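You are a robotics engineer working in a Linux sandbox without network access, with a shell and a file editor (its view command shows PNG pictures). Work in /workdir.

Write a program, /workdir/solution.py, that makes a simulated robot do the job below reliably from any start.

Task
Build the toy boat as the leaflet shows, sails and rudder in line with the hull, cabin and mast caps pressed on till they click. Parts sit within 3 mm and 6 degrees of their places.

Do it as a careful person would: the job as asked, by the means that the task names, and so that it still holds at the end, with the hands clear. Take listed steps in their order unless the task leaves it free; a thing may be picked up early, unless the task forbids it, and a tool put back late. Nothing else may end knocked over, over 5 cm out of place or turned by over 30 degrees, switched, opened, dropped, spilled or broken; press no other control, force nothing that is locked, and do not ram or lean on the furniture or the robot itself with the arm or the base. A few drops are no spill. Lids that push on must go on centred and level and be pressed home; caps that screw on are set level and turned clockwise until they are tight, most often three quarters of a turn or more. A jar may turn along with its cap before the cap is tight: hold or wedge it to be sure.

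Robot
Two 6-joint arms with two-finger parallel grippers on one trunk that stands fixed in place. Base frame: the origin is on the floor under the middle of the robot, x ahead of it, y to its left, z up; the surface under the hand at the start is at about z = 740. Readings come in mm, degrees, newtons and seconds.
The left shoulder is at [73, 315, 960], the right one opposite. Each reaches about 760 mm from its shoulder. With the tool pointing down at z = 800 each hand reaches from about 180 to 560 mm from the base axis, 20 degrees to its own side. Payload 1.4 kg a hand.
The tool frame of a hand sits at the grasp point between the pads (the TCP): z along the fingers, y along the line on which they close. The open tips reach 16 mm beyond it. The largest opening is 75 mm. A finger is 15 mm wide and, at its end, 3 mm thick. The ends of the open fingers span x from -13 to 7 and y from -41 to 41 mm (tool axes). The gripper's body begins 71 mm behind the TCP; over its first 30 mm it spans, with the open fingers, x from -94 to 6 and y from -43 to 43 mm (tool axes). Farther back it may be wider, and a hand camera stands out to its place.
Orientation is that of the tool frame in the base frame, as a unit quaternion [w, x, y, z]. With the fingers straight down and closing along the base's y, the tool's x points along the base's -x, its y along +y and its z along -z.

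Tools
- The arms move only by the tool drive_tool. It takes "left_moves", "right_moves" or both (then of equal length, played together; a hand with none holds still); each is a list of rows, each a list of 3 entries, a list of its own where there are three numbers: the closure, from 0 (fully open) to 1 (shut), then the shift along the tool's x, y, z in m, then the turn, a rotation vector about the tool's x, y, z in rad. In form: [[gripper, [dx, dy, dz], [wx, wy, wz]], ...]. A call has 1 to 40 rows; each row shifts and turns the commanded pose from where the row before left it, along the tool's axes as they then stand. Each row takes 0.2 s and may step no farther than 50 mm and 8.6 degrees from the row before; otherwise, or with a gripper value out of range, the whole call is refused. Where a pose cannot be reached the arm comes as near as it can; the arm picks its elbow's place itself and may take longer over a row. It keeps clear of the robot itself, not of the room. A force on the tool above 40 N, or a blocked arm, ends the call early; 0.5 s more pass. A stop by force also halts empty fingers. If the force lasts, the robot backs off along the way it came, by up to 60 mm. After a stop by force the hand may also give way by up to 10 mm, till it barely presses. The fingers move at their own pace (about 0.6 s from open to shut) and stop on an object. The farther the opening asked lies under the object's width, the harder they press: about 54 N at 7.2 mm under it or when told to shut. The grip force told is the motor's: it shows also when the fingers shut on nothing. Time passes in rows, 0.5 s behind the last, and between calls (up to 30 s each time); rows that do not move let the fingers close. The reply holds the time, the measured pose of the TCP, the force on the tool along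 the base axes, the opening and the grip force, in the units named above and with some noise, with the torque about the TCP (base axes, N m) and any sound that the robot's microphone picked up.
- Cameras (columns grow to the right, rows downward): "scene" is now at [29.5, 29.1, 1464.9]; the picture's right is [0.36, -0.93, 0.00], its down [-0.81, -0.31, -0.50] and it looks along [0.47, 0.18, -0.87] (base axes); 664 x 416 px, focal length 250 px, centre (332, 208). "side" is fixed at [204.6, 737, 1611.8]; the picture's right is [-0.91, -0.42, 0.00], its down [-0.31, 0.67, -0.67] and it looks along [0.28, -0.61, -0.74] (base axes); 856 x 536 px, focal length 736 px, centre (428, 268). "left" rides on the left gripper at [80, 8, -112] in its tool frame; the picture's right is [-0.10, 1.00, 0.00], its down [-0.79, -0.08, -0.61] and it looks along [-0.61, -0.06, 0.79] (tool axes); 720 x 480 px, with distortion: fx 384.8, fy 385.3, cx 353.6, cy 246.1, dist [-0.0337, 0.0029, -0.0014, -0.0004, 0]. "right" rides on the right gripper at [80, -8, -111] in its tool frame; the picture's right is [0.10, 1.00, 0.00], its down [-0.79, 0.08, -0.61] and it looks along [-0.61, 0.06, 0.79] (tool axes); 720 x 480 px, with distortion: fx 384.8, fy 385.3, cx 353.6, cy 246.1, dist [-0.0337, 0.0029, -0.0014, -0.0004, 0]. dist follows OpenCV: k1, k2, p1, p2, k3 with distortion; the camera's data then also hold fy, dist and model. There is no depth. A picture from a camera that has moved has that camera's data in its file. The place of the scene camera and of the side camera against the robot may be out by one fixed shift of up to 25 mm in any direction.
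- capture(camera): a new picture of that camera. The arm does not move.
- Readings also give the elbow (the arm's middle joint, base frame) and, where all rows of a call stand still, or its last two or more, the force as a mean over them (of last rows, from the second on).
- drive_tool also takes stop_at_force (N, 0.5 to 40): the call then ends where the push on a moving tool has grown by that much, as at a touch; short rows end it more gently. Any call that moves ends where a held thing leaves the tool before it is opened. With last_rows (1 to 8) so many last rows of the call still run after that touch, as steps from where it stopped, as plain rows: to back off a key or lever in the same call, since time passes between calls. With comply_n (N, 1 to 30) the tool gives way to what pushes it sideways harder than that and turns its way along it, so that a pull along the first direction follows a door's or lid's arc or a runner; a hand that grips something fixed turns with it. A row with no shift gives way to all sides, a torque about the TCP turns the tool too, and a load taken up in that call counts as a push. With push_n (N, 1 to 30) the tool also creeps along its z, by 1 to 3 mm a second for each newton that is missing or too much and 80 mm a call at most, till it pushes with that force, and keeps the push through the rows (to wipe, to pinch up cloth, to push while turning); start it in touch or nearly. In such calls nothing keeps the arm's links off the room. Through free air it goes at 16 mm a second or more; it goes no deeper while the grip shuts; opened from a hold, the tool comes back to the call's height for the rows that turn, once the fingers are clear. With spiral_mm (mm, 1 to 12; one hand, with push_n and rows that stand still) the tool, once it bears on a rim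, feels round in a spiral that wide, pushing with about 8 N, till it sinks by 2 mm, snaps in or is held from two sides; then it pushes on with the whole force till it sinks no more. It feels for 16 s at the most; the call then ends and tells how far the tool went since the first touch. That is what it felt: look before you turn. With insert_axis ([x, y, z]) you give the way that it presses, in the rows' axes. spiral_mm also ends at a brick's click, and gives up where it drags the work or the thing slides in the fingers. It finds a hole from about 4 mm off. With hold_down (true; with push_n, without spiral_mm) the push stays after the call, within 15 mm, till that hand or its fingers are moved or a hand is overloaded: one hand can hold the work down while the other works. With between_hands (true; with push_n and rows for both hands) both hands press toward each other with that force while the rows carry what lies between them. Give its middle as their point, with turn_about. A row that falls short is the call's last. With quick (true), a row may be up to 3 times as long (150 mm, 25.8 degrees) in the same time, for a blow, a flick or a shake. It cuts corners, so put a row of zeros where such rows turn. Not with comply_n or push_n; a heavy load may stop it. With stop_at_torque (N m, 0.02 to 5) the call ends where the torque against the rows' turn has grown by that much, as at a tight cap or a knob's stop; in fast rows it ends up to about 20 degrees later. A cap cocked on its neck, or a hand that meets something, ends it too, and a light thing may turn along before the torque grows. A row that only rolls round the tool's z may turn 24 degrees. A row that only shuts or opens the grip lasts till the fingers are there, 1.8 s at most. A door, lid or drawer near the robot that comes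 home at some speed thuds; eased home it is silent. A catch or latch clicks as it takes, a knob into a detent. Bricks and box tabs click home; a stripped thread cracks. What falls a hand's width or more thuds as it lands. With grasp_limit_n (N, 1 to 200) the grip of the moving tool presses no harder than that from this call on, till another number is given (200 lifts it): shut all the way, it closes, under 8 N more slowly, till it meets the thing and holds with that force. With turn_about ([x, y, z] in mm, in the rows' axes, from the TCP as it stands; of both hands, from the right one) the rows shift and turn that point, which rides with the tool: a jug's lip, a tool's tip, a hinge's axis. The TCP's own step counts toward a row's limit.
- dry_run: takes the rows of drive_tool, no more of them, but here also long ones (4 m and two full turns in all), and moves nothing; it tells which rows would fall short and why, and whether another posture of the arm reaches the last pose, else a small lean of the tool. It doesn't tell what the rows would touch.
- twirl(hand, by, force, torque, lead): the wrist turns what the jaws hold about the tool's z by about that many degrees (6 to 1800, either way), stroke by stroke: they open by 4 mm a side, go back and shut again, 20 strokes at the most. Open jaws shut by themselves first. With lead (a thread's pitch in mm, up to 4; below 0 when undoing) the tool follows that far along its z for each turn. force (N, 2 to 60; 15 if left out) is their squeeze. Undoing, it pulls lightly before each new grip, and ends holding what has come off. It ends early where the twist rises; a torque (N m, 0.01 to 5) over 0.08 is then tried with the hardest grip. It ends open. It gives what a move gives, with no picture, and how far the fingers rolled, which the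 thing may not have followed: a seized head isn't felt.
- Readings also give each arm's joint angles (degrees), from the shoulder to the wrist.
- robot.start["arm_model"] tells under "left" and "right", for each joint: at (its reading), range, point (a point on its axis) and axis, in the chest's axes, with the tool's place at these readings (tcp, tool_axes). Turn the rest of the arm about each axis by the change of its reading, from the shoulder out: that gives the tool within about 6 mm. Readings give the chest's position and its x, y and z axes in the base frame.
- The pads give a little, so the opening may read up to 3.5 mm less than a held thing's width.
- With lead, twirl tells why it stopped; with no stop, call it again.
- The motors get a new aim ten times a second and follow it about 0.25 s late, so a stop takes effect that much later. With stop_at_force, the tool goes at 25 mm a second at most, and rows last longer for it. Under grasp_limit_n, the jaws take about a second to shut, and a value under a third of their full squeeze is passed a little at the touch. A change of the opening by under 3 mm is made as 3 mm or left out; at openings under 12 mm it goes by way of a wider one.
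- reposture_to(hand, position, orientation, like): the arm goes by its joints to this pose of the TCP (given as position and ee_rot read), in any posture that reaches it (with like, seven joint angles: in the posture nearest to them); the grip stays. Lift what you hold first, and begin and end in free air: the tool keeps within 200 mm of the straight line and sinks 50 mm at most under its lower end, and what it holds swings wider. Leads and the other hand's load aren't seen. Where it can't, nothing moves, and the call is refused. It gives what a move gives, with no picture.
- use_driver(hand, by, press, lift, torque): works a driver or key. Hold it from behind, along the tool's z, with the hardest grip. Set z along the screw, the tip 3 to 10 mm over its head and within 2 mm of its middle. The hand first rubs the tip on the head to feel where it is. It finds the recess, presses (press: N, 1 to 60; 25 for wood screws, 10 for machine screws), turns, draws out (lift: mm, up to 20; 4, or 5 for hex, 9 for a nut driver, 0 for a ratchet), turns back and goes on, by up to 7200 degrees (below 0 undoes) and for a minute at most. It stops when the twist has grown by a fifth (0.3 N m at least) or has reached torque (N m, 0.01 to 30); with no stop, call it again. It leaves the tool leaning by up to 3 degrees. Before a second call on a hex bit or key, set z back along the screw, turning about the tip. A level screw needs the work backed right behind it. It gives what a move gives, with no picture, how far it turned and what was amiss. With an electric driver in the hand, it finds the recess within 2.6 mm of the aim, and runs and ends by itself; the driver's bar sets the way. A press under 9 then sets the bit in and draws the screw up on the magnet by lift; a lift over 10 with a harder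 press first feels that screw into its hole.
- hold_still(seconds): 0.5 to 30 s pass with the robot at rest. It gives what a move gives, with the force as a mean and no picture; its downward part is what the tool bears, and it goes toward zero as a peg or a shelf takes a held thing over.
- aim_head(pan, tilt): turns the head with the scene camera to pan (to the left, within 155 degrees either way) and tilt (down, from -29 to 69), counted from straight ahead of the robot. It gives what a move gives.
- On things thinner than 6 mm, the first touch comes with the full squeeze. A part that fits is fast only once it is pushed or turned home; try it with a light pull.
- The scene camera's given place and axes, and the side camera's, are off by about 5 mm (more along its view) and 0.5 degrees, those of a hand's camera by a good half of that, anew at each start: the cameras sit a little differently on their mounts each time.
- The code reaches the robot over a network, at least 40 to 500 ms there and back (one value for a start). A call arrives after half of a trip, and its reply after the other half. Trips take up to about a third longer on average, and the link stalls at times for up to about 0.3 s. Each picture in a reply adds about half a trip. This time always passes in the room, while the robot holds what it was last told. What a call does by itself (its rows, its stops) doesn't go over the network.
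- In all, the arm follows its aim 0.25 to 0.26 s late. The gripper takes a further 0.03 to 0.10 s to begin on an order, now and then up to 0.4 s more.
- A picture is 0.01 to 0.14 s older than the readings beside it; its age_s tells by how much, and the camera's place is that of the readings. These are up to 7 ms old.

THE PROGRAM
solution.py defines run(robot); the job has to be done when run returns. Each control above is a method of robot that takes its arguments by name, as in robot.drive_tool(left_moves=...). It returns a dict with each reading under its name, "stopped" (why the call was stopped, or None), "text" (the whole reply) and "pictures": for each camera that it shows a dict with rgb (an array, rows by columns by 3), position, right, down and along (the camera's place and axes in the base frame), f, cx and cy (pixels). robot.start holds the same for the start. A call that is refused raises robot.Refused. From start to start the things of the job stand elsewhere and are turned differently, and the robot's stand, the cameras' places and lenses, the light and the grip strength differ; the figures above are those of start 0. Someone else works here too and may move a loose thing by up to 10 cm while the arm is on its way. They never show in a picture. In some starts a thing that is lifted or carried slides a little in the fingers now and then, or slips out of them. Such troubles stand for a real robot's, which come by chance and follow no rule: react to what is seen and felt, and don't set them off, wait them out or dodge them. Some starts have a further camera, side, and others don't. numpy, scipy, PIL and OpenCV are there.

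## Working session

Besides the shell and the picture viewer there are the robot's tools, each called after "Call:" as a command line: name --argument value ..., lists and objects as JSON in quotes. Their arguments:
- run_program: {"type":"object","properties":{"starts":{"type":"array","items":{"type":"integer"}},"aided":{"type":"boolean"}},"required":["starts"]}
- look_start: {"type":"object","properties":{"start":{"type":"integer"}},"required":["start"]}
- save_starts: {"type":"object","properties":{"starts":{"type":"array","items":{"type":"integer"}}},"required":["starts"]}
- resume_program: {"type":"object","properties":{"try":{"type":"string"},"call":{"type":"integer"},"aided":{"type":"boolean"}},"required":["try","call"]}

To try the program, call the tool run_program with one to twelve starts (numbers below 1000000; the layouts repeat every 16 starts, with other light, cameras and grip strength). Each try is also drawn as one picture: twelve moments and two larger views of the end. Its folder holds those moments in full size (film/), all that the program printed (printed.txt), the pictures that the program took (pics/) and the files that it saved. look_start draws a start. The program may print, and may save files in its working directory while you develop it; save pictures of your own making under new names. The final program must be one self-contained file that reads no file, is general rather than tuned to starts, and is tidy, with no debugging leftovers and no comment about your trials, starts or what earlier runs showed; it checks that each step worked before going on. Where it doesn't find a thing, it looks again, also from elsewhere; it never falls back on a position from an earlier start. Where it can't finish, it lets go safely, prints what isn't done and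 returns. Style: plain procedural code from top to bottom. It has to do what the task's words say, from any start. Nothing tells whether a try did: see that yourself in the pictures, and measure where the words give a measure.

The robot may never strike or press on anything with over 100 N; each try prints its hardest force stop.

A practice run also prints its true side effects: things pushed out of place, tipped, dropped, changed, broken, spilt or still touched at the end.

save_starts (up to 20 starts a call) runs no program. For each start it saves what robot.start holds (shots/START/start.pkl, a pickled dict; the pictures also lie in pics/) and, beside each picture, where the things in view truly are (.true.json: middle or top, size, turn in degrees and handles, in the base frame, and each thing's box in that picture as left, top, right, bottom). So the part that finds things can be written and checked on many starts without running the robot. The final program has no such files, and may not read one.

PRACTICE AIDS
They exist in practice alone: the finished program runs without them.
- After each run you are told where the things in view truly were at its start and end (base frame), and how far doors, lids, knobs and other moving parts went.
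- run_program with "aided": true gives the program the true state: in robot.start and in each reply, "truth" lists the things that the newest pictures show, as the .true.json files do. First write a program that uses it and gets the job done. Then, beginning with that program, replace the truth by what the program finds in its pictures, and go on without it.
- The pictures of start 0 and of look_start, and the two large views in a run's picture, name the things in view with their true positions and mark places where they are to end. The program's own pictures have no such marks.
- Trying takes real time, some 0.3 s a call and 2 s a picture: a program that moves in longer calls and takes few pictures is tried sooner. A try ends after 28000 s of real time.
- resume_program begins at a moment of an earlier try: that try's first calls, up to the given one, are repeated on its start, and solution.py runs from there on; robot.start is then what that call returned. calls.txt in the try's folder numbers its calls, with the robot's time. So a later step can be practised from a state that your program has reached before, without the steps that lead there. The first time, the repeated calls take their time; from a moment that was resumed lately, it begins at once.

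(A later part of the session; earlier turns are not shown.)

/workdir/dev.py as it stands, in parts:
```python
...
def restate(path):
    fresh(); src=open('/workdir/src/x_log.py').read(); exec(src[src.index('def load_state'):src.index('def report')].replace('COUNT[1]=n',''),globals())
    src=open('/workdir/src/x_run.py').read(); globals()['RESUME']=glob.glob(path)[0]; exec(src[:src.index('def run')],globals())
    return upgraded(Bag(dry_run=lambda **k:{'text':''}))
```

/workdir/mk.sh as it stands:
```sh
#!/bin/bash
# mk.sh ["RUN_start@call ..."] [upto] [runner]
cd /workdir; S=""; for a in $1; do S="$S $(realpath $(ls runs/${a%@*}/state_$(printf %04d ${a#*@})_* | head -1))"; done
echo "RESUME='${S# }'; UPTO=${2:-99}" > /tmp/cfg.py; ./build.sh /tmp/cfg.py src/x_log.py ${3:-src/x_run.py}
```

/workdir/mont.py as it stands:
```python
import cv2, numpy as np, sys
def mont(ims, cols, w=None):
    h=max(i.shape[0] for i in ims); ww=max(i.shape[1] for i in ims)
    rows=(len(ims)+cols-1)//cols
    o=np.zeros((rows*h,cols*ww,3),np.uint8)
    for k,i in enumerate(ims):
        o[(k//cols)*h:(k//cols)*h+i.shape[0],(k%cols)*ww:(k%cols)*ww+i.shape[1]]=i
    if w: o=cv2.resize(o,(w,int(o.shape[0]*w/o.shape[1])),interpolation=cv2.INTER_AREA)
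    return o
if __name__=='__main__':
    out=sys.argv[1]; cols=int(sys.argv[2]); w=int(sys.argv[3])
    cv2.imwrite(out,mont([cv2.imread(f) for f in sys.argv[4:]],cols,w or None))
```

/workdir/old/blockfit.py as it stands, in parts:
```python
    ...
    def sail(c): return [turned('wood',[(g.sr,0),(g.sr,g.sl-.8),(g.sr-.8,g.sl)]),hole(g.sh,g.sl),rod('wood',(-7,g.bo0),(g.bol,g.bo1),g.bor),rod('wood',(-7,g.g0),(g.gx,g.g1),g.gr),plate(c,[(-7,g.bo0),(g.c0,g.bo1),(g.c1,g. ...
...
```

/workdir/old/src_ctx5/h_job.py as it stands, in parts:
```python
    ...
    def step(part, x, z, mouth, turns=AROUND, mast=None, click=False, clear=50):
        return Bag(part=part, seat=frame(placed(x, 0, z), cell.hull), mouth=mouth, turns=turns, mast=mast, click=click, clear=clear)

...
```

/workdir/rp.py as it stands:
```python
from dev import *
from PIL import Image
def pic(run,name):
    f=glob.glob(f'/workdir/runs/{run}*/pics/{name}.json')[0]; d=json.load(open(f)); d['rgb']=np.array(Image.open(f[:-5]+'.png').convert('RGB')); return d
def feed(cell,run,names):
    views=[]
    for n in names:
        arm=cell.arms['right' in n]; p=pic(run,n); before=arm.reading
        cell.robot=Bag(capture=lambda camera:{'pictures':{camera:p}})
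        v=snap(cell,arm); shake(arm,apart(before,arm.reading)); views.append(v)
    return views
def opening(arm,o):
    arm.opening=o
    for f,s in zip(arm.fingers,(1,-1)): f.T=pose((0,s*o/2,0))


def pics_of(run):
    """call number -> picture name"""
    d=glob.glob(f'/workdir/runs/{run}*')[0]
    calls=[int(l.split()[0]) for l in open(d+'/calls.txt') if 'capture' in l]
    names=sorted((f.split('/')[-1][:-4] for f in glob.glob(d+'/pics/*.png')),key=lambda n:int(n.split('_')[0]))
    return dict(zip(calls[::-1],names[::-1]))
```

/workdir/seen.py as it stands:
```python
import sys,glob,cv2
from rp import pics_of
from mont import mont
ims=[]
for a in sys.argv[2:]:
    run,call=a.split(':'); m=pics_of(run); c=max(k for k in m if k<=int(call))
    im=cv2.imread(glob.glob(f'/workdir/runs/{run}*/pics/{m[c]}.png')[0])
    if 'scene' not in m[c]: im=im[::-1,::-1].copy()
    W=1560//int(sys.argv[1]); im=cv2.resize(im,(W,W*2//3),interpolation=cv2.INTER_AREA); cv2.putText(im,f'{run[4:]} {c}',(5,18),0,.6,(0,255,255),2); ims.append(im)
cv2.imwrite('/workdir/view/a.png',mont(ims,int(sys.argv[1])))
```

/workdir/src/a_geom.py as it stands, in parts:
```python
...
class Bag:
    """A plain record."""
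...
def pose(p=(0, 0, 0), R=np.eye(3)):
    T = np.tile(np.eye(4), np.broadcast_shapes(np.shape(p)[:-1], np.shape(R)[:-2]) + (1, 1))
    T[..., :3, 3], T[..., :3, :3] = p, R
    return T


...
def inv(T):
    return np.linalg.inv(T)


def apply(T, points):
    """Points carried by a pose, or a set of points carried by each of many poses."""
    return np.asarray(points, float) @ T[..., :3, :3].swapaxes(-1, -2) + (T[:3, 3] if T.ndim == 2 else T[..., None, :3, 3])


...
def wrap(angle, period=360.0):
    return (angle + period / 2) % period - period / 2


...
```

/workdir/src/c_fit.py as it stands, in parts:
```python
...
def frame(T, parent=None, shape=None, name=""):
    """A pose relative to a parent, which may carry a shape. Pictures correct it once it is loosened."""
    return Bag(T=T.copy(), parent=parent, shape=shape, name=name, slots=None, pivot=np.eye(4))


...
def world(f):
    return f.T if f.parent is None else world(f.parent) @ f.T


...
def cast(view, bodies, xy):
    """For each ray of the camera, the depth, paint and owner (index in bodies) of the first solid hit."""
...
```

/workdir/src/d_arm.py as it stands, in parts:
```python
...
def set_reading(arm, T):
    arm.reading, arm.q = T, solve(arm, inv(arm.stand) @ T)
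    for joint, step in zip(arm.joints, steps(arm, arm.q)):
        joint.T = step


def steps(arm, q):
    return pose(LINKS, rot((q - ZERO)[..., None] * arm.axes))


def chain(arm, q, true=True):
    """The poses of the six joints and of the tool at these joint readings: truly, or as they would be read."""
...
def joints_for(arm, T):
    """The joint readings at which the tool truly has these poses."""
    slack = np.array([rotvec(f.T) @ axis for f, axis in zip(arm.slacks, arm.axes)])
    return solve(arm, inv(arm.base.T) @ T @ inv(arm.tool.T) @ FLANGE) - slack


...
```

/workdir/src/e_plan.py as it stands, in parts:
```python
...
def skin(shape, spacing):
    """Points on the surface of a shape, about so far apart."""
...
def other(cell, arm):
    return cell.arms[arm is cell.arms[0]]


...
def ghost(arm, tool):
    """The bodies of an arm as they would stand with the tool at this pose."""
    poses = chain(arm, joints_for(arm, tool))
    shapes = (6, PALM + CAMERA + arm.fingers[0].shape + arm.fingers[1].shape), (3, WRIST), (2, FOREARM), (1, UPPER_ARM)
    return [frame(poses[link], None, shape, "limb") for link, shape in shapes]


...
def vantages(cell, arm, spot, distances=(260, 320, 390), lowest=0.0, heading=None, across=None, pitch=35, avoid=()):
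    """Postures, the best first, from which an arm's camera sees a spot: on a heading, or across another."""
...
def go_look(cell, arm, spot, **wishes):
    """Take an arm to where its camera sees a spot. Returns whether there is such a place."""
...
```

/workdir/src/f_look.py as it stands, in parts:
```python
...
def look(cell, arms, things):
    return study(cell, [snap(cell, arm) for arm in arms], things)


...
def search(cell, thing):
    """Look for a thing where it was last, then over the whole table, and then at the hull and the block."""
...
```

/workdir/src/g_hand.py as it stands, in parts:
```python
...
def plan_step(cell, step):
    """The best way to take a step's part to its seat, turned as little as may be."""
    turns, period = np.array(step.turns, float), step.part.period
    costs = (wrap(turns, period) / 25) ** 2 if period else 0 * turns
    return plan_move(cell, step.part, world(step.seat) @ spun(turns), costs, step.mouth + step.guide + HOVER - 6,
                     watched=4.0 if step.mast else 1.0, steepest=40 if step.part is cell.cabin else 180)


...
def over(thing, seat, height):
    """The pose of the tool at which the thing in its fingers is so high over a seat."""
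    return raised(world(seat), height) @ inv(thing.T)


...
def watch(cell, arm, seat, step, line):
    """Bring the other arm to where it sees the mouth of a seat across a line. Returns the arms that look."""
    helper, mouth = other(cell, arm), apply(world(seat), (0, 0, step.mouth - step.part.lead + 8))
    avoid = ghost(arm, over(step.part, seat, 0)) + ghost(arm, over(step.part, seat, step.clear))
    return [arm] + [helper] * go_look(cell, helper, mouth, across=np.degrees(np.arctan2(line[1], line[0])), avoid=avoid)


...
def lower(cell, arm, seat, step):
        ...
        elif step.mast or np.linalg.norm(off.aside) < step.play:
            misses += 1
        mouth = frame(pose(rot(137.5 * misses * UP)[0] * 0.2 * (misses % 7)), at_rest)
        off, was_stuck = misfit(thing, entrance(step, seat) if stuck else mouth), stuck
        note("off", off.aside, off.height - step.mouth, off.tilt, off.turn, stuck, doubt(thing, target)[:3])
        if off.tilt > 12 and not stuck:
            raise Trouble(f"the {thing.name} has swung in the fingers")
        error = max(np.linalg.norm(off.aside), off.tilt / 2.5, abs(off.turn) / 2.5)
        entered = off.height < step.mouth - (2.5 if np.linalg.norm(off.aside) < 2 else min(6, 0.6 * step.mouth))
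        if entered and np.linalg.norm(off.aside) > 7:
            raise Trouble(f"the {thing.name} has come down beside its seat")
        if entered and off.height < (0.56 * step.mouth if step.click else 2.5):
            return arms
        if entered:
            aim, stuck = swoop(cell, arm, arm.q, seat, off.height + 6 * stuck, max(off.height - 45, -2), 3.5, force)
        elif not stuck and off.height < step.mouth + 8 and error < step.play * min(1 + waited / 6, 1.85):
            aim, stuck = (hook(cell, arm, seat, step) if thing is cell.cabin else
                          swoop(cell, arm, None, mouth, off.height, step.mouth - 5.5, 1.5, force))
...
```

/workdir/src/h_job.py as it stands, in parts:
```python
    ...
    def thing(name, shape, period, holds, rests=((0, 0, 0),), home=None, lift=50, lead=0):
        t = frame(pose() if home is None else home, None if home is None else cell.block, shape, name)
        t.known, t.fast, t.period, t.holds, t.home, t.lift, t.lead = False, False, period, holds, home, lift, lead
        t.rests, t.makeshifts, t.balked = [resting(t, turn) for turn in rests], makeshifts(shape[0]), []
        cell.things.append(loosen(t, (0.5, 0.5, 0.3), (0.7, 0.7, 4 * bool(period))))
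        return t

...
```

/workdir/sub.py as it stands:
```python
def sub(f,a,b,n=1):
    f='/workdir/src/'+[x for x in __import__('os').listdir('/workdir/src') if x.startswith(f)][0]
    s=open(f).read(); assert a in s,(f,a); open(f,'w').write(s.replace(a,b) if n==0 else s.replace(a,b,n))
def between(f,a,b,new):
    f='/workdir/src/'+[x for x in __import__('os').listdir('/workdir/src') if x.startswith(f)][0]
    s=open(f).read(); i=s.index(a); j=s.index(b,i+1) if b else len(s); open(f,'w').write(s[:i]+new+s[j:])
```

```bash
cd /workdir && grep -v "seek \|pressed\|guess" runs/058_start515/log.txt | awk -F'[][ ]' '$2>=476 && $2<=500 || $2>=534 && $2<=625' | cut -c1-170 | grep -v "== state" | head -64; sed -n '/^def regain/,/^def study/p' src/f_look.py
```

```text
[477 797] look v106 mast_cap 32/0.94 hull 114/0.98 cabin 52/0.95 life_ring 20/0.95 mast 10/0.59 red_sail 175/0.97 white_sail 118/0.98 rudder 22/1.00 || mast_cap 0/0.00 hu
[477 797] off [-0.1  0.3] -2.5 0.7 0.0 False [1.3 0.3 0.8]
[481 805] look v107 mast_cap 34/0.97 hull 99/0.97 cabin 33/0.94 life_ring 22/1.00 mast 8/0.44 mast 7/0.78 red_sail 176/0.86 white_sail 131/0.98 rudder 21/1.00 || mast_cap
[481 805] off [1.6 1.1] -3.4 3.4 0.0 True [1.4 0.3 0.9]
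[483 812]   says stopped in row 5 (right hand): the force on the tool changed by as much as was asked; the commanded pose now lies on the row's line, as far along as the 
[485 815] look v108 mast_cap 27/0.93 hull 99/0.97 cabin 26/1.00 life_ring 23/1.00 mast 21/0.62 mast 14/0.93 red_sail 188/0.97 white_sail 132/0.97 rudder 22/1.00 || mast_c
[485 815] off [9.4 0.6] -1.9 3.5 0.0 True [1.5 0.3 0.9]
[489 822] look v109 mast_cap 34/0.97 hull 99/0.98 cabin 25/1.00 life_ring 21/1.00 mast 25/0.69 mast 11/0.79 red_sail 184/0.97 white_sail 126/0.99 rudder 22/1.00 || mast_c
[489 822] off [9.9 0.8] 3.0 2.2 0.0 False [1.4 0.3 0.9]
[493 827] look v110 mast_cap 34/0.97 hull 110/0.98 cabin 46/0.96 life_ring 20/1.00 mast 16/0.67 mast 3/0.60 red_sail 181/0.98 white_sail 119/0.98 rudder 21/1.00 || mast_c
[493 827] off [0.3 0.4] 4.6 0.3 0.0 False [1.3 0.3 0.8]
[496 832] look v111 mast_cap 34/0.97 hull 108/0.97 cabin 45/0.98 life_ring 20/1.00 mast 7/0.37 mast 1/0.50 red_sail 175/0.96 white_sail 123/0.98 rudder 20/0.95 || mast_ca
[496 832] off [1.3 0.5] -2.8 1.1 0.0 False [1.2 0.3 0.8]
[500 839] look v112 mast_cap 34/0.97 hull 104/0.98 cabin 33/0.96 life_ring 20/0.95 mast 15/0.75 mast 10/0.83 red_sail 194/0.97 white_sail 130/0.98 rudder 21/1.00 || mast_
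[500 839] off [2.1 0.9] -3.3 3.1 0.0 True [1.3 0.3 0.8]
[534 895] look v121 mast_cap 32/0.94 hull 96/0.92 cabin 29/0.91 life_ring 19/0.95 mast 7/0.37 mast 6/0.55 red_sail 190/0.97 white_sail 129/0.96 rudder 17/0.81 || mast_cap
[534 895] off [1.4 1. ] -3.9 3.1 0.0 True [1.4 0.3 0.9]
[538 903] look v122 mast_cap 28/0.88 hull 27/0.24 cabin 3/0.06 life_ring 2/0.10 mast 0/0.00 mast 0/0.00 red_sail 72/0.40 white_sail 80/0.63 rudder 9/0.41 || mast_cap 2/0.
[538 904] look v123 mast_cap 33/0.94 hull 103/0.97 cabin 34/0.89 life_ring 20/1.00 mast 13/0.76 mast 7/0.70 red_sail 183/0.97 white_sail 131/1.00 rudder 21/1.00 || mast_c
[538 904] off [-0.   1.6] -2.5 3.0 0.0 False [1.3 0.3 0.9]
[542 912] look v124 mast_cap 29/0.85 hull 25/0.23 cabin 6/0.13 life_ring 5/0.25 mast 1/0.25 mast 1/0.17 red_sail 111/0.60 white_sail 88/0.67 rudder 10/0.48 || mast_cap 2/
[542 913] look v125 mast_cap 33/0.94 hull 103/0.98 cabin 34/0.97 life_ring 20/0.91 mast 7/0.39 mast 11/1.00 red_sail 189/0.98 white_sail 134/0.99 rudder 21/1.00 || mast_c
[542 913] off [0.4 1. ] -3.3 3.6 0.0 True [1.5 0.3 0.9]
[546 923] look v126 mast_cap 2/0.06 hull 170/0.92 cabin 50/0.91 life_ring 18/0.95 mast 23/0.79 red_sail 58/0.94 white_sail 4/1.00 rudder 9/1.00 || mast_cap 0/0.00 hull 54
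[546 923] look v127 mast_cap 7/0.16 || mast_cap 0/0.00
[546 923] look v128 mast_cap 18/0.39 || 
[546 923] look v129 mast_cap 14/0.50 || mast_cap 0/0.00
[546 923] look v130 mast_cap 16/0.36 || 
[546 923] look v131 mast_cap 12/0.31 || 
[546 923] look v132 mast_cap 12/0.39 || mast_cap 0/0.00
[546 924] look v133 mast_cap 15/0.48 || mast_cap 0/0.00
[546 925] look v134 mast_cap 16/0.55 hull 178/0.93 cabin 49/0.91 life_ring 18/0.95 mast 23/0.79 red_sail 56/0.98 white_sail 4/1.00 rudder 9/1.00 || mast_cap 0/0.00 hull 5
[546 925] off [-45.8  -6.1] -34.4 7.4 0.0 False [2.2 0.5 1.5]
[546 925] TROUBLE the mast cap has come down beside its seat
[546 925] plan mast cap right 0.6 [  0.1 -22.2  -0.1] 43.9 [ 0.   0.  12.5]
[547 927] look v135 mast_cap 14/0.47
[547 928] look v136 mast_cap 11/0.37
[547 928] look v137 mast_cap 17/0.52
[547 928] look v138 mast_cap 15/0.44
[547 928] look v139 mast_cap 18/0.41
[547 928] look v140 mast_cap 17/0.45
[547 928] look v141 mast_cap 27/0.54
[547 928] look v142 mast_cap 12/0.39
[547 928] look v143 mast_cap 17/0.52
[547 928] in hand [-9.4  0.3 -8.2] 14.0 0.2
[556 943] look v144 mast_cap 15/0.45 hull 183/0.97 cabin 39/0.98 life_ring 17/1.00 mast 19/0.70 red_sail 115/0.98 white_sail 66/1.00 rudder 22/1.00 || mast_cap 0/0.00 hul
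[556 943] look v145 mast_cap 15/0.52 || mast_cap 0/0.00
[556 943] look v146 mast_cap 22/0.59 || mast_cap 0/0.00
[556 944] look v147 mast_cap 25/0.81 || mast_cap 0/0.00
[556 944] look v148 mast_cap 32/0.55 || 
[556 944] look v149 mast_cap 15/0.43 || mast_cap 0/0.00
[556 944] look v150 mast_cap 17/0.49 || mast_cap 0/0.00
[556 945] look v151 mast_cap 13/0.45 || mast_cap 0/0.00
[556 945] look v152 mast_cap 25/0.81 hull 183/0.97 cabin 39/0.98 life_ring 17/1.00 mast 19/0.70 red_sail 115/0.98 white_sail 67/1.00 rudder 22/1.00 || mast_cap 0/0.00 hul
[556 945] in hand [-14.4   0.7   6.3] -14.2 -0.6
[556 945] off [6.8 0.4] 8.3 27.9 0.0 False [1.  0.4 2.6]
[556 945] TROUBLE the mast cap has swung in the fingers
[557 949] plan mast cap right 4.6 [-0.4 14.2 -1.7] -61.1 [ 0.   0.  12.5]
[558 949] look v153 mast_cap 26/0.84
[558 949] in hand [-14.4   0.7   6.3] -14.6 -0.5
[567 971] look v154 mast_cap 24/0.80 hull 221/0.98 cabin 44/0.94 life_ring 13/1.00 mast 10/0.77 mast 21/0.78 red_sail 81/0.96 white_sail 63/0.94 || mast_cap 0/0.00 mast 1
[567 971] look v155 mast_cap 23/0.72 || mast_cap 0/0.00
[567 971] look v156 mast_cap 32/0.89 || mast_cap 8/0.57
[567 971] look v157 mast_cap 24/0.80 || mast_cap 1/0.04
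def regain(cell, views, thing):
    """Find how a thing has slid and swung between the fingers. Most likely it has sunk a little."""
    slides = grid(span(15, 3), [0], span(24, 3), [0], span(60, 4), [0])
    moves, tool_axes, memory = thing.pivot @ twist(slides) @ inv(thing.pivot), thing.T @ thing.pivot, remember()
    unlikely = 0.004 * np.linalg.norm(slides + np.r_[7 * world(thing.parent)[2, :3], 0, 0, 0], axis=1)
    score, guesses = -unlikely, []
    for view in views:
        T = inv(world(view.eye)) @ world(thing)
        score = score + rate(view, [thing], in_sight(cell, view), T @ moves @ inv(T), 2.0)
    for i in (unlikely.argmin() if k == 0 else score.argmax() for k in range(7)):
        score[np.linalg.norm(slides - slides[i], axis=1) < 9] = -np.inf
        thing.T = thing.T @ moves[i]
        loosen(thing, (3, 0.5, 3), (2.5, 4, 3.5), inv(thing.T) @ tool_axes)
        guess = remember()
        guesses.append((support(match(cell, views, [thing]), [thing])[1] - unlikely[i], guess))
        note("guess", slides[i, ::2], "%.2f" % guesses[-1][0])
        recall(memory)
    recall(max(guesses, key=lambda entry: entry[0])[1])


def study(cell, views, things):
```

```bash
cd /workdir && python seen.py 3 058_start515:533 058_start515:534 058_start515:541 058_start515:542 058_start515:545 058_start515:546 058_start515:547 058_start515:555 058_start515:558; grep -v "seek \|pressed\|guess\|look v" runs/058_start515/log.txt | awk -F'[][ ]' '$2>=430 && $2<=480 || $2>=577 && $2<=625' | cut -c1-130 | head -40
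```

```text
[433 738] seen on white sail mast 325.0 0.96 161/0.94 90
[433 738] result white sail [-0.9  0.2] 0.1 2.2 -30.7 False
[433 739] adjust white sail right 1.4 -30.7 -0.0
[442 748] at grip white sail [0.5 0.1 0.2 0.1 0.3 0.2]
[443 749] gripped 14.6 16.2
[443 749] turn -32.1
[444 755] turn -0.4
[447 758] seen on white sail mast 167.0 0.96 100/0.94 90
[447 758] result white sail [-0.9  0.3] 0.3 2.2 0.6 False
[447 758] == state sail
[447 759] plan mast cap right 1.1 [  0. -28.   0.] 29.1 [ 0.   0.  12.5]
[456 765] at grip mast cap [-0.8  0.4  1.3 -0.2  0.1 -0.1]
[457 766] gripped 17.0 18
[459 769] in hand [-2.  -0.  -4.1] 27.9 0.0
[466 780] in hand [-1.9  0.1 -4. ] 27.1 0.0
[466 780] off [-3.2 -3.6] 24.4 1.3 0.0 False [1.9 0.4 1.1]
[470 786] off [-0.8 -0.1] 5.8 0.5 0.0 False [1.6 0.3 1. ]
[474 791] off [-0.5  0.2] 3.3 0.3 0.0 False [1.5 0.3 0.9]
[477 797] off [-0.1  0.3] -2.5 0.7 0.0 False [1.3 0.3 0.8]
[577 996] in hand [-0.4  0.2 -9.3] -46.0 -2.1
[577 996] off [ 6.5 -7.1] 20.7 15.9 0.0 False [0.8 0.7 0.7]
[577 996] TROUBLE the mast cap has swung in the fingers
[577 996] == state trouble
[577 996] plan mast cap right 5.1 [-1.6 46.  -1.6] -76.3 [ 0.   0.  12.5]
[578 999] in hand [-1.8  0.1 -8.2] -43.4 -2.2
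[587 1017] in hand [ -0.6  -0.  -10.3] -42.4 -2.4
[587 1017] off [ 4.9 -3.6] 24.7 1.0 0.0 False [0.9 0.6 0.6]
[591 1023] off [-0.2  1.6] 5.6 0.9 0.0 False [0.6 0.5 0.4]
[600 1036] off [-0.2 -1.2] 3.2 0.6 0.0 False [0.6 0.4 0.4]
[604 1041] off [-0.4  0.9] 5.9 0.4 0.0 False [0.6 0.5 0.5]
[607 1046] off [-0.4 -0.1] -5.7 0.5 0.0 False [0.6 0.5 0.5]
[614 1062]   says heard: snap
[617 1068]   says right hand out of reach, approached as far as the arm can: row 1 (row 1: the arm can't take that pose from this 
[621 1072] seen on mast cap mast 54.0 0.98 0/0.00 1
[621 1072] result mast cap [-5.6  2.2] 0.1 2.9 0.0 True
[621 1072] == state cap
[621 1072] plan mast cap right 1.1 [  0. -28.   0.] 59.1 [ 0.   0.  12.5]
```

View /workdir/view/a.png

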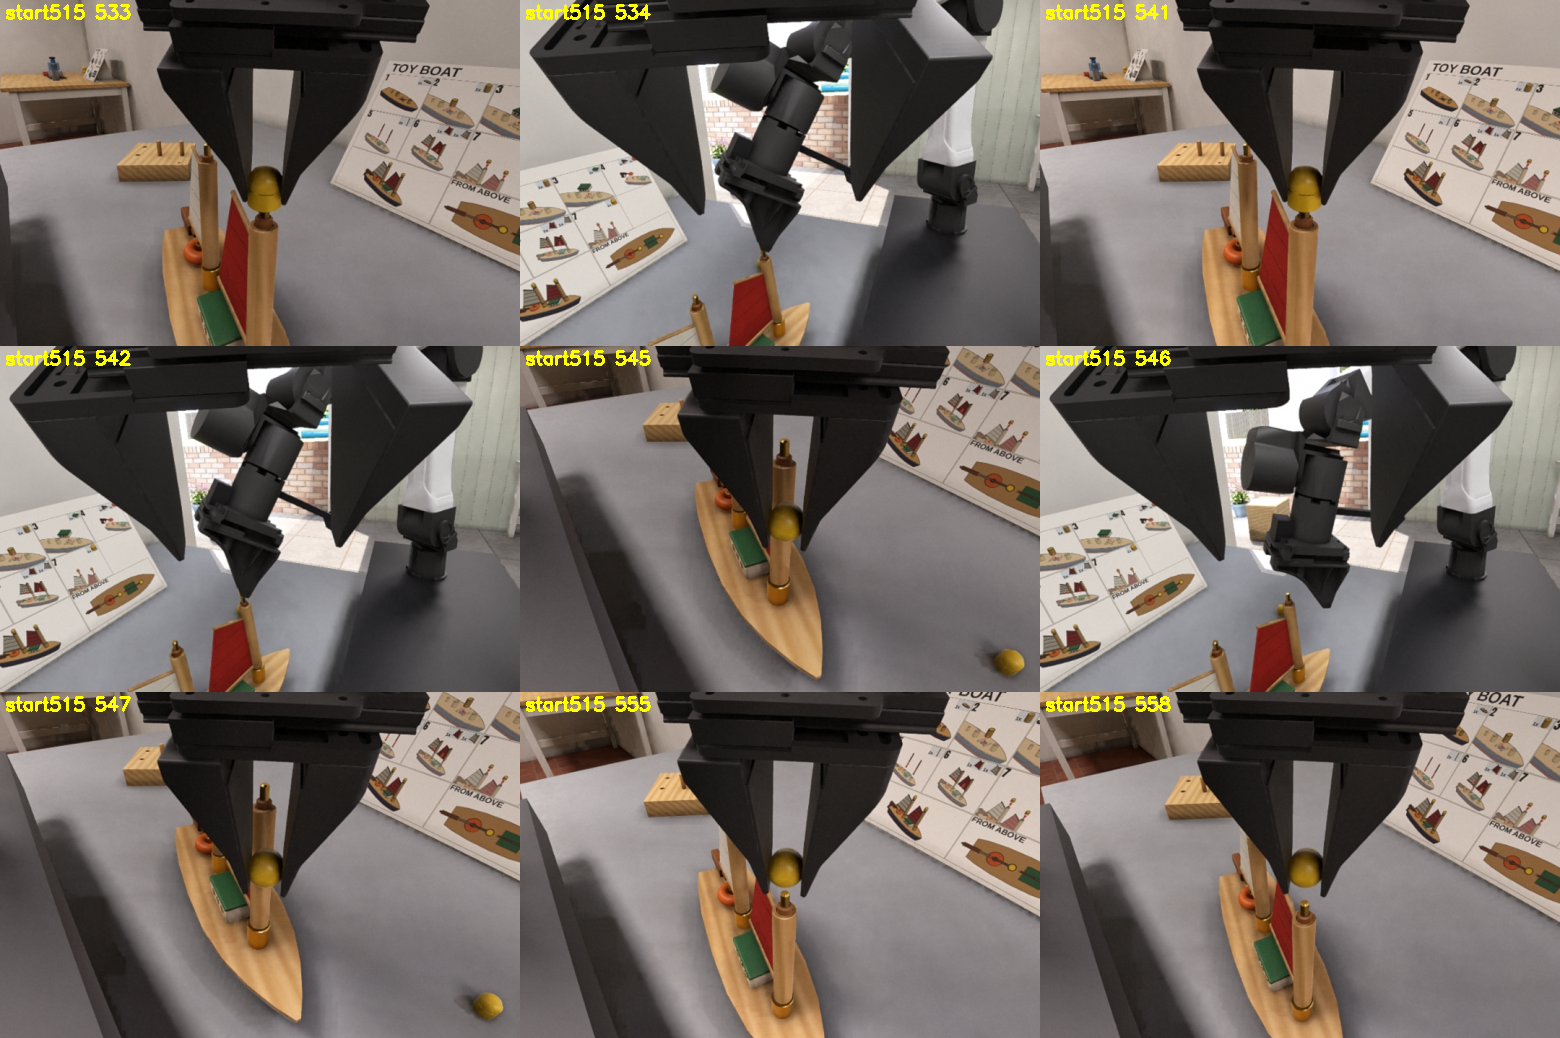

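```bash
cd /workdir && cat > t_caps.py <<'E'
import glob,re,sys,numpy as np
for f in sorted(glob.glob(sys.argv[1]+'/log.txt')):
    on=False; out=[]
    for l in open(f):
        if 'plan mast cap' in l: on=True; seq=[]; ih=None; sup=[]; dbt=0
        elif on and 'in hand' in l: ih=l.split('in hand')[1].split(']')[0]+']'
        elif on and 'look v' in l and '||' in l:
            m=re.search(r'mast_cap (\d+)',l.split('||')[1]); sup.append(int(m[1]) if m else 0)
        elif on and ' off [' in l:
            m=re.search(r'off \[(.*?)\] (\S+) (\S+) (\S+) (\w+) \[(.*?)\]',l); seq.append((float(m[2]),m[5]=='True')); dbt=max(map(float,m[6].split()[:2]))
        elif on and ('result mast cap' in l or 'TROUBLE' in l):
            on=False
            if seq: out.append(f"n{len(seq)} st{sum(s for _,s in seq)} sup{int(np.median(sup or [0]))} d{dbt} {' '.join(ih.split())} low{[h for h,_ in seq if h<-1.5]}{' TR' if 'TROUBLE' in l else ''}"[:95])
    print(f[5:17],' | '.join(out[:2]))
E
python t_caps.py 'runs/05[38]*'
```

```text
053_start496 n4 st0 sup13 d0.6 [ 0.8 -0.1 -2.8] low[-5.1] | n19 st6 sup17 d0.6 [-0.7 0. -1.9] low[-4.9]
053_start497 n5 st0 sup6 d0.7 [ 0.1 -0.1 -3.1] low[-4.9] | n7 st0 sup22 d0.6 [ 2. 0. -2.7] low[-7.4]
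053_start498 n9 st1 sup10 d0.7 [ 1.9 -0. -1.8] low[-5.4] | n10 st2 sup14 d0.5 [-1.1 0.2 1. ] low[-5.7]
053_start499 n5 st0 sup10 d0.6 [ 1.7 -0.1 -1.6] low[-5.4] | n4 st0 sup15 d0.6 [-0.3 -0.1 -1.5] low[-4.6]
053_start501 n4 st0 sup20 d0.6 [ 1.3 -0. 1.1] low[-6.0] | n10 st2 sup14 d0.8 [ 0.6 0. -1.4] low[] TR
053_start503 n14 st3 sup8 d0.6 [-2.1 -0. -4.8] low[-6.0] | n4 st0 sup17 d0.7 [-0.4 -0. -1.6] low[-5.7]
053_start504 n7 st0 sup13 d0.5 [ 0.6 0.1 -1.2] low[-5.2] | n4 st0 sup18 d0.7 [-0.4 0.1 -1.6] low[-5.3]
053_start505 n3 st0 sup15 d0.5 [-0.3 -0.1 -1.4] low[-4.7] | n4 st0 sup17 d0.6 [ 1.6 -0.1 -0.2] low[-5.0]
053_start506 n4 st0 sup7 d0.8 [ 0.4 -0.1 -2.7] low[-6.0] | n10 st2 sup11 d0.5 [-0.5 -0. -0.2] low[-5.3]
053_start508 n3 st0 sup9 d0.8 [ 0.9 -0. -2.7] low[-6.2] | n4 st0 sup24 d0.6 [ 0.1 -0. -1.5] low[-6.2]
053_start510 n6 st0 sup14 d0.5 [ 2.1 -0. -3.7] low[-5.8] | n6 st0 sup6 d0.7 [ 0. -0. -4.4] low[-4.1, -9.1]
053_start511 n7 st1 sup10 d0.6 [ 0.1 -0. -2.3] low[-4.7] | n4 st0 sup16 d0.6 [-0.8 0. -0.4] low[-5.6]
058_start512 n7 st1 sup8 d0.6 [ 0. 0.1 -2.6] low[-5.0] | n4 st0 sup18 d0.6 [ 1.6 0. -1.7] low[-4.9]
058_start513 n4 st0 sup10 d0.7 [ 0.3 0. -2.1] low[-4.9] | n6 st1 sup20 d0.6 [-0.2 -0. -0.4] low[-5.5]
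058_start514 
058_start515 n22 st7 sup0 d2.2 [-1.9 0.1 -4. ] low[-2.5, -3.4, -1.9, -2.8, -3.3, -2.7, -3.6, -2.8, -3.4, -3. | n1 st0 sup0 d1.0 [-14.4 0.7 6.3] low[] TR
058_start517 n4 st0 sup19 d0.6 [-0.2 0.1 -0.9] low[-5.4] | n6 st0 sup14 d0.7 [ 0.7 -0. -1.6] low[-5.8]
058_start519 n5 st0 sup10 d0.5 [-0.3 0.1 -4.9] low[-5.7] | n4 st0 sup17 d0.7 [-0.2 -0. -1.2] low[-4.0, -9.3]
058_start520 n4 st0 sup12 d0.7 [-1.6 -0. -1. ] low[-6.3] | n5 st0 sup19 d0.7 [ 1.7 -0. -0.5] low[-3.6, -8.9]
058_start521 n5 st0 sup15 d0.5 [ 0.9 -0. 0.7] low[-5.3] | n8 st1 sup12 d0.7 [-1.9 -0. -2.8] low[-6.1]
058_start522 n4 st0 sup11 d0.7 [-1.3 -0. -0.5] low[-5.0] | n8 st1 sup11 d0.5 [-1.2 -0. -2.3] low[-6.4]
058_start524 n4 st0 sup8 d0.7 [-0.6 0. -1.6] low[-6.5] | n5 st0 sup17 d0.6 [-0.7 -0. -0.4] low[-6.8]
058_start526 n4 st0 sup15 d0.6 [-1. -0.1 -2.1] low[-5.1] | n4 st0 sup10 d0.7 [ 0.8 0. -2.3] low[-5.1]
058_start538 n4 st0 sup10 d0.6 [ 3.1 -0.1 -1.2] low[-5.4] | n5 st0 sup13 d0.5 [-0.4 0. -0.9] low[-5.9]
```

```bash
cd /workdir && sed -n '/^def outline/,/^def [a-z_]*(/p' src/c_fit.py | head -50; cat > t_van.py <<'E'
from dev import *
import glob
for run in ('515','519','510','524'):
  for f in sorted(glob.glob(f'runs/05[38]_start{run}/state_*sail.pkl'))[-1:]:
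    cell=restate(f); step=cell.steps[8]; plan=plan_step(cell,step); arm=plan.arm; helper=other(cell,arm); thing=step.part
    thing.parent,thing.T=arm.tool,pose((-1.9,0,-4))@inv(plan.grip); arm.held=thing; arm.way=plan.way
    seat=frame(plan.seat); set_reading(arm,chain(arm,joints_for(arm,over(thing,seat,step.mouth+3)),False)[-1])
    for fi,s in zip(arm.fingers,(1,-1)): fi.T=pose((0,s*8.5,0))
    mouth=apply(world(seat),(0,0,step.mouth+8)); line=(world(seat)-world(arm.eye))[:2,3]; across=np.degrees(np.arctan2(line[1],line[0]))
    avoid=ghost(arm,over(thing,seat,0))+ghost(arm,over(thing,seat,step.clear))
    for pitch in (35,65,90):
        out=[]
        for q,_ in zip(vantages(cell,helper,mouth,across=across,avoid=avoid,pitch=pitch),range(2)):
            E=chain(helper,q)[-1]@helper.mount; d=mouth-E[:3,3]
            pts=apply(world(thing),skin(thing.shape,2)); p=apply(inv(E),pts); vis=(cast(Bag(eye=frame(E)),arm.hand,p[:,:2]/p[:,2:])[0]>p[:,2]).mean()
            out.append('el %.0f az %.0f d %.0f vis %.2f'%(np.degrees(np.arctan2(-d[2],np.hypot(*d[:2]))),wrap(np.degrees(np.arctan2(d[1],d[0]))-across),np.linalg.norm(d),vis))
        print(run,pitch,out)
E
OPENBLAS_NUM_THREADS=1 python t_van.py
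```

```text
def outline(view, body, bodies, spacing=4.0):
    """Points on the visible outline of a body's solids, with the paints expected on either side."""
    T = inv(world(view.eye)) @ world(body)
    origin = inv(T)[:3, 3]
    found = []
    for number, s in enumerate(body.shape):
        if not s.weight:
            continue
        front = s.normal @ origin > s.offset
        e = s.edges[front[s.edges[:, 2]] != front[s.edges[:, 3]]]
        v = apply(T, s.v)
        e = e[(v[e[:, 0], 2] > 15) & (v[e[:, 1], 2] > 15)]
        if len(e) == 0:
            continue
        xy = v[:, :2] / np.maximum(v[:, 2:], 15)
        way = xy[e[:, 1]] - xy[e[:, 0]]
        length = np.minimum(np.linalg.norm(way, axis=1) * view.fx, 1500)
        total = np.cumsum(length)
        at = np.arange(spacing / 2, total[-1], spacing)
        k = np.searchsorted(total, at)
        t = 1 - (total[k] - at) / length[k]
        normal = unit(way[k] @ [[0, 1], [-1, 0]])
        normal *= np.sign(((xy[e[k, 0]] - xy.mean(0)) * normal).sum(1))[:, None]
        found.append(np.c_[s.v[e[k, 0]] * (1 - t[:, None]) + s.v[e[k, 1]] * t[:, None], normal,
                           np.tile([PAINT[s.paint], s.weight, number], (len(k), 1)), e[k, :2], t])
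    rows = np.vstack(found) if found else np.zeros((0, 11))
    p = apply(T, rows[:, :3])
    xy = p[:, :2] / p[:, 2:]
    keep = inside(view, to_pixels(view, xy), 4)
    rows, p, xy = rows[keep], p[keep], xy[keep]
    step = rows[:, 3:5] / view.fx
    depth, paint, owner = (a.reshape(4, -1) for a in
                           cast(view, bodies, np.vstack([xy + k * step for k in (-0.15, 0.7, -2.0, 2.5)])))
    me = [b is body for b in bodies].index(True)
    keep = ((paint[0] == rows[:, 5]) & (owner[0] == me) & (depth[0] > p[:, 2] - 6) & (depth[1] > p[:, 2] - 3)
            & (paint[2] == paint[0]) & (paint[3] == paint[1]) & (paint[0] != paint[1]))
    rows = rows[keep]
    return Bag(view=view, body=body, point=rows[:, :3], normal=rows[:, 3:5], xy=xy[keep], weight=rows[:, 6],
               inner=paint[0, keep], outer=paint[1, keep], source=rows[:, 7:])


def tones(rgb):
515 35 ['el 31 az -92 d 390 vis 0.13', 'el 16 az -107 d 320 vis 0.33']
515 65 ['el 16 az -107 d 320 vis 0.33', 'el 1 az -122 d 320 vis 0.50']
515 90 ['el 1 az -122 d 320 vis 0.50', 'el 16 az -107 d 320 vis 0.33']
519 35 ['el 16 az -124 d 320 vis 0.44', 'el 29 az -104 d 390 vis 0.23']
519 65 ['el 16 az -124 d 320 vis 0.44', 'el 1 az -139 d 260 vis 0.60']
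519 90 ['el 1 az -139 d 260 vis 0.60', 'el 16 az -124 d 320 vis 0.44']
510 35 ['el 16 az -108 d 320 vis 0.31', 'el 31 az -108 d 390 vis 0.17']
510 65 ['el 16 az -108 d 320 vis 0.31', 'el 1 az -123 d 320 vis 0.49']
510 90 ['el 1 az -123 d 320 vis 0.49', 'el 16 az -108 d 320 vis 0.31']
524 35 ['el 31 az -95 d 390 vis 0.14', 'el 16 az -110 d 320 vis 0.34']
524 65 ['el 16 az -110 d 320 vis 0.34', 'el 31 az -95 d 390 vis 0.14']
524 90 ['el 1 az -125 d 320 vis 0.51', 'el 16 az -110 d 320 vis 0.34']
```

```bash
cd /workdir && python - <<'E'
from sub import *
sub('g_','''    """Bring the other arm to where it sees the mouth of a seat across a line. Returns the arms that look."""''','''    """Bring the other arm to where it sees the mouth of a seat across a line. Returns the arms that look.

    A cap is watched from low down, for the fingers hide it from above.
    """''')
sub('g_','''    return [arm] + [helper] * go_look(cell, helper, mouth, across=np.degrees(np.arctan2(line[1], line[0])), avoid=avoid)''','''    across, pitch = np.degrees(np.arctan2(line[1], line[0])), 65 if step.part in cell.caps else 35
    return [arm] + [helper] * go_look(cell, helper, mouth, across=across, pitch=pitch, avoid=avoid)''')
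sub('g_','''        entered = off.height < step.mouth - (2.5 if np.linalg.norm(off.aside) < 2 else min(6, 0.6 * step.mouth))
''','''        doubtful = np.linalg.norm(off.aside) > 2 or stuck and step.click
        entered = off.height < step.mouth - (min(6, 0.6 * step.mouth) if doubtful else 2.5)
''')
E
grep -n "class Bag" -A8 src/a_geom.py; grep -v "seek \|pressed\|guess\|look v" runs/053_start501/log.txt | grep -B12 -A3 "TROUBLE" | tail -22 | cut -c1-130; ./mk.sh
```

```text
8:class Bag:
9-    """A plain record."""
10-
11-    def __init__(self, **fields):
12-        self.__dict__.update(fields)
13-
14-
15-class Trouble(Exception):
16-    """A step could not be done."""
[546 880] in hand [-0.9  0.1  1.2] 28.5 -0.5
[553 895] in hand [ 0.6  0.  -1.4] 31.3 -0.5
[553 895] off [-2.5 -8.4] 25.3 2.8 0.0 False [0.8 0.4 0.6]
[557 901] off [-3.5  0.1] 5.0 0.6 0.0 False [0.7 0.3 0.5]
[561 907] off [1.  1.5] 6.4 1.0 0.0 False [0.7 0.3 0.5]
[565 913] off [-0.3 -0.6] 3.0 0.8 0.0 False [0.7 0.3 0.4]
[568 919] off [-1.1 -0.8] -0.9 2.6 0.0 True [0.8 0.3 0.5]
[572 927] off [-2.9  1.1] 3.2 0.7 0.0 False [0.7 0.3 0.4]
[576 933] off [-0.8  0.9] 2.9 0.3 0.0 False [0.7 0.3 0.4]
[580 938] off [-0.4 -0.4] 5.0 0.3 0.0 False [0.6 0.3 0.4]
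[583 946] off [3.1 0.5] -1.1 1.8 0.0 True [0.8 0.3 0.5]
[587 958] off [-4.5 -1.2] 3.6 18.8 0.0 False [0.8 0.4 0.3]
[587 958] TROUBLE the mast cap has swung in the fingers
[587 958] == state trouble
[588 965] plan mast cap right 0.8 [ -0.5 -46.9   1. ] 44.7 [ 0.   0.  12.5]
[589 966] in hand [-0.1 -0.2 -1.8] 44.6 -0.5
```

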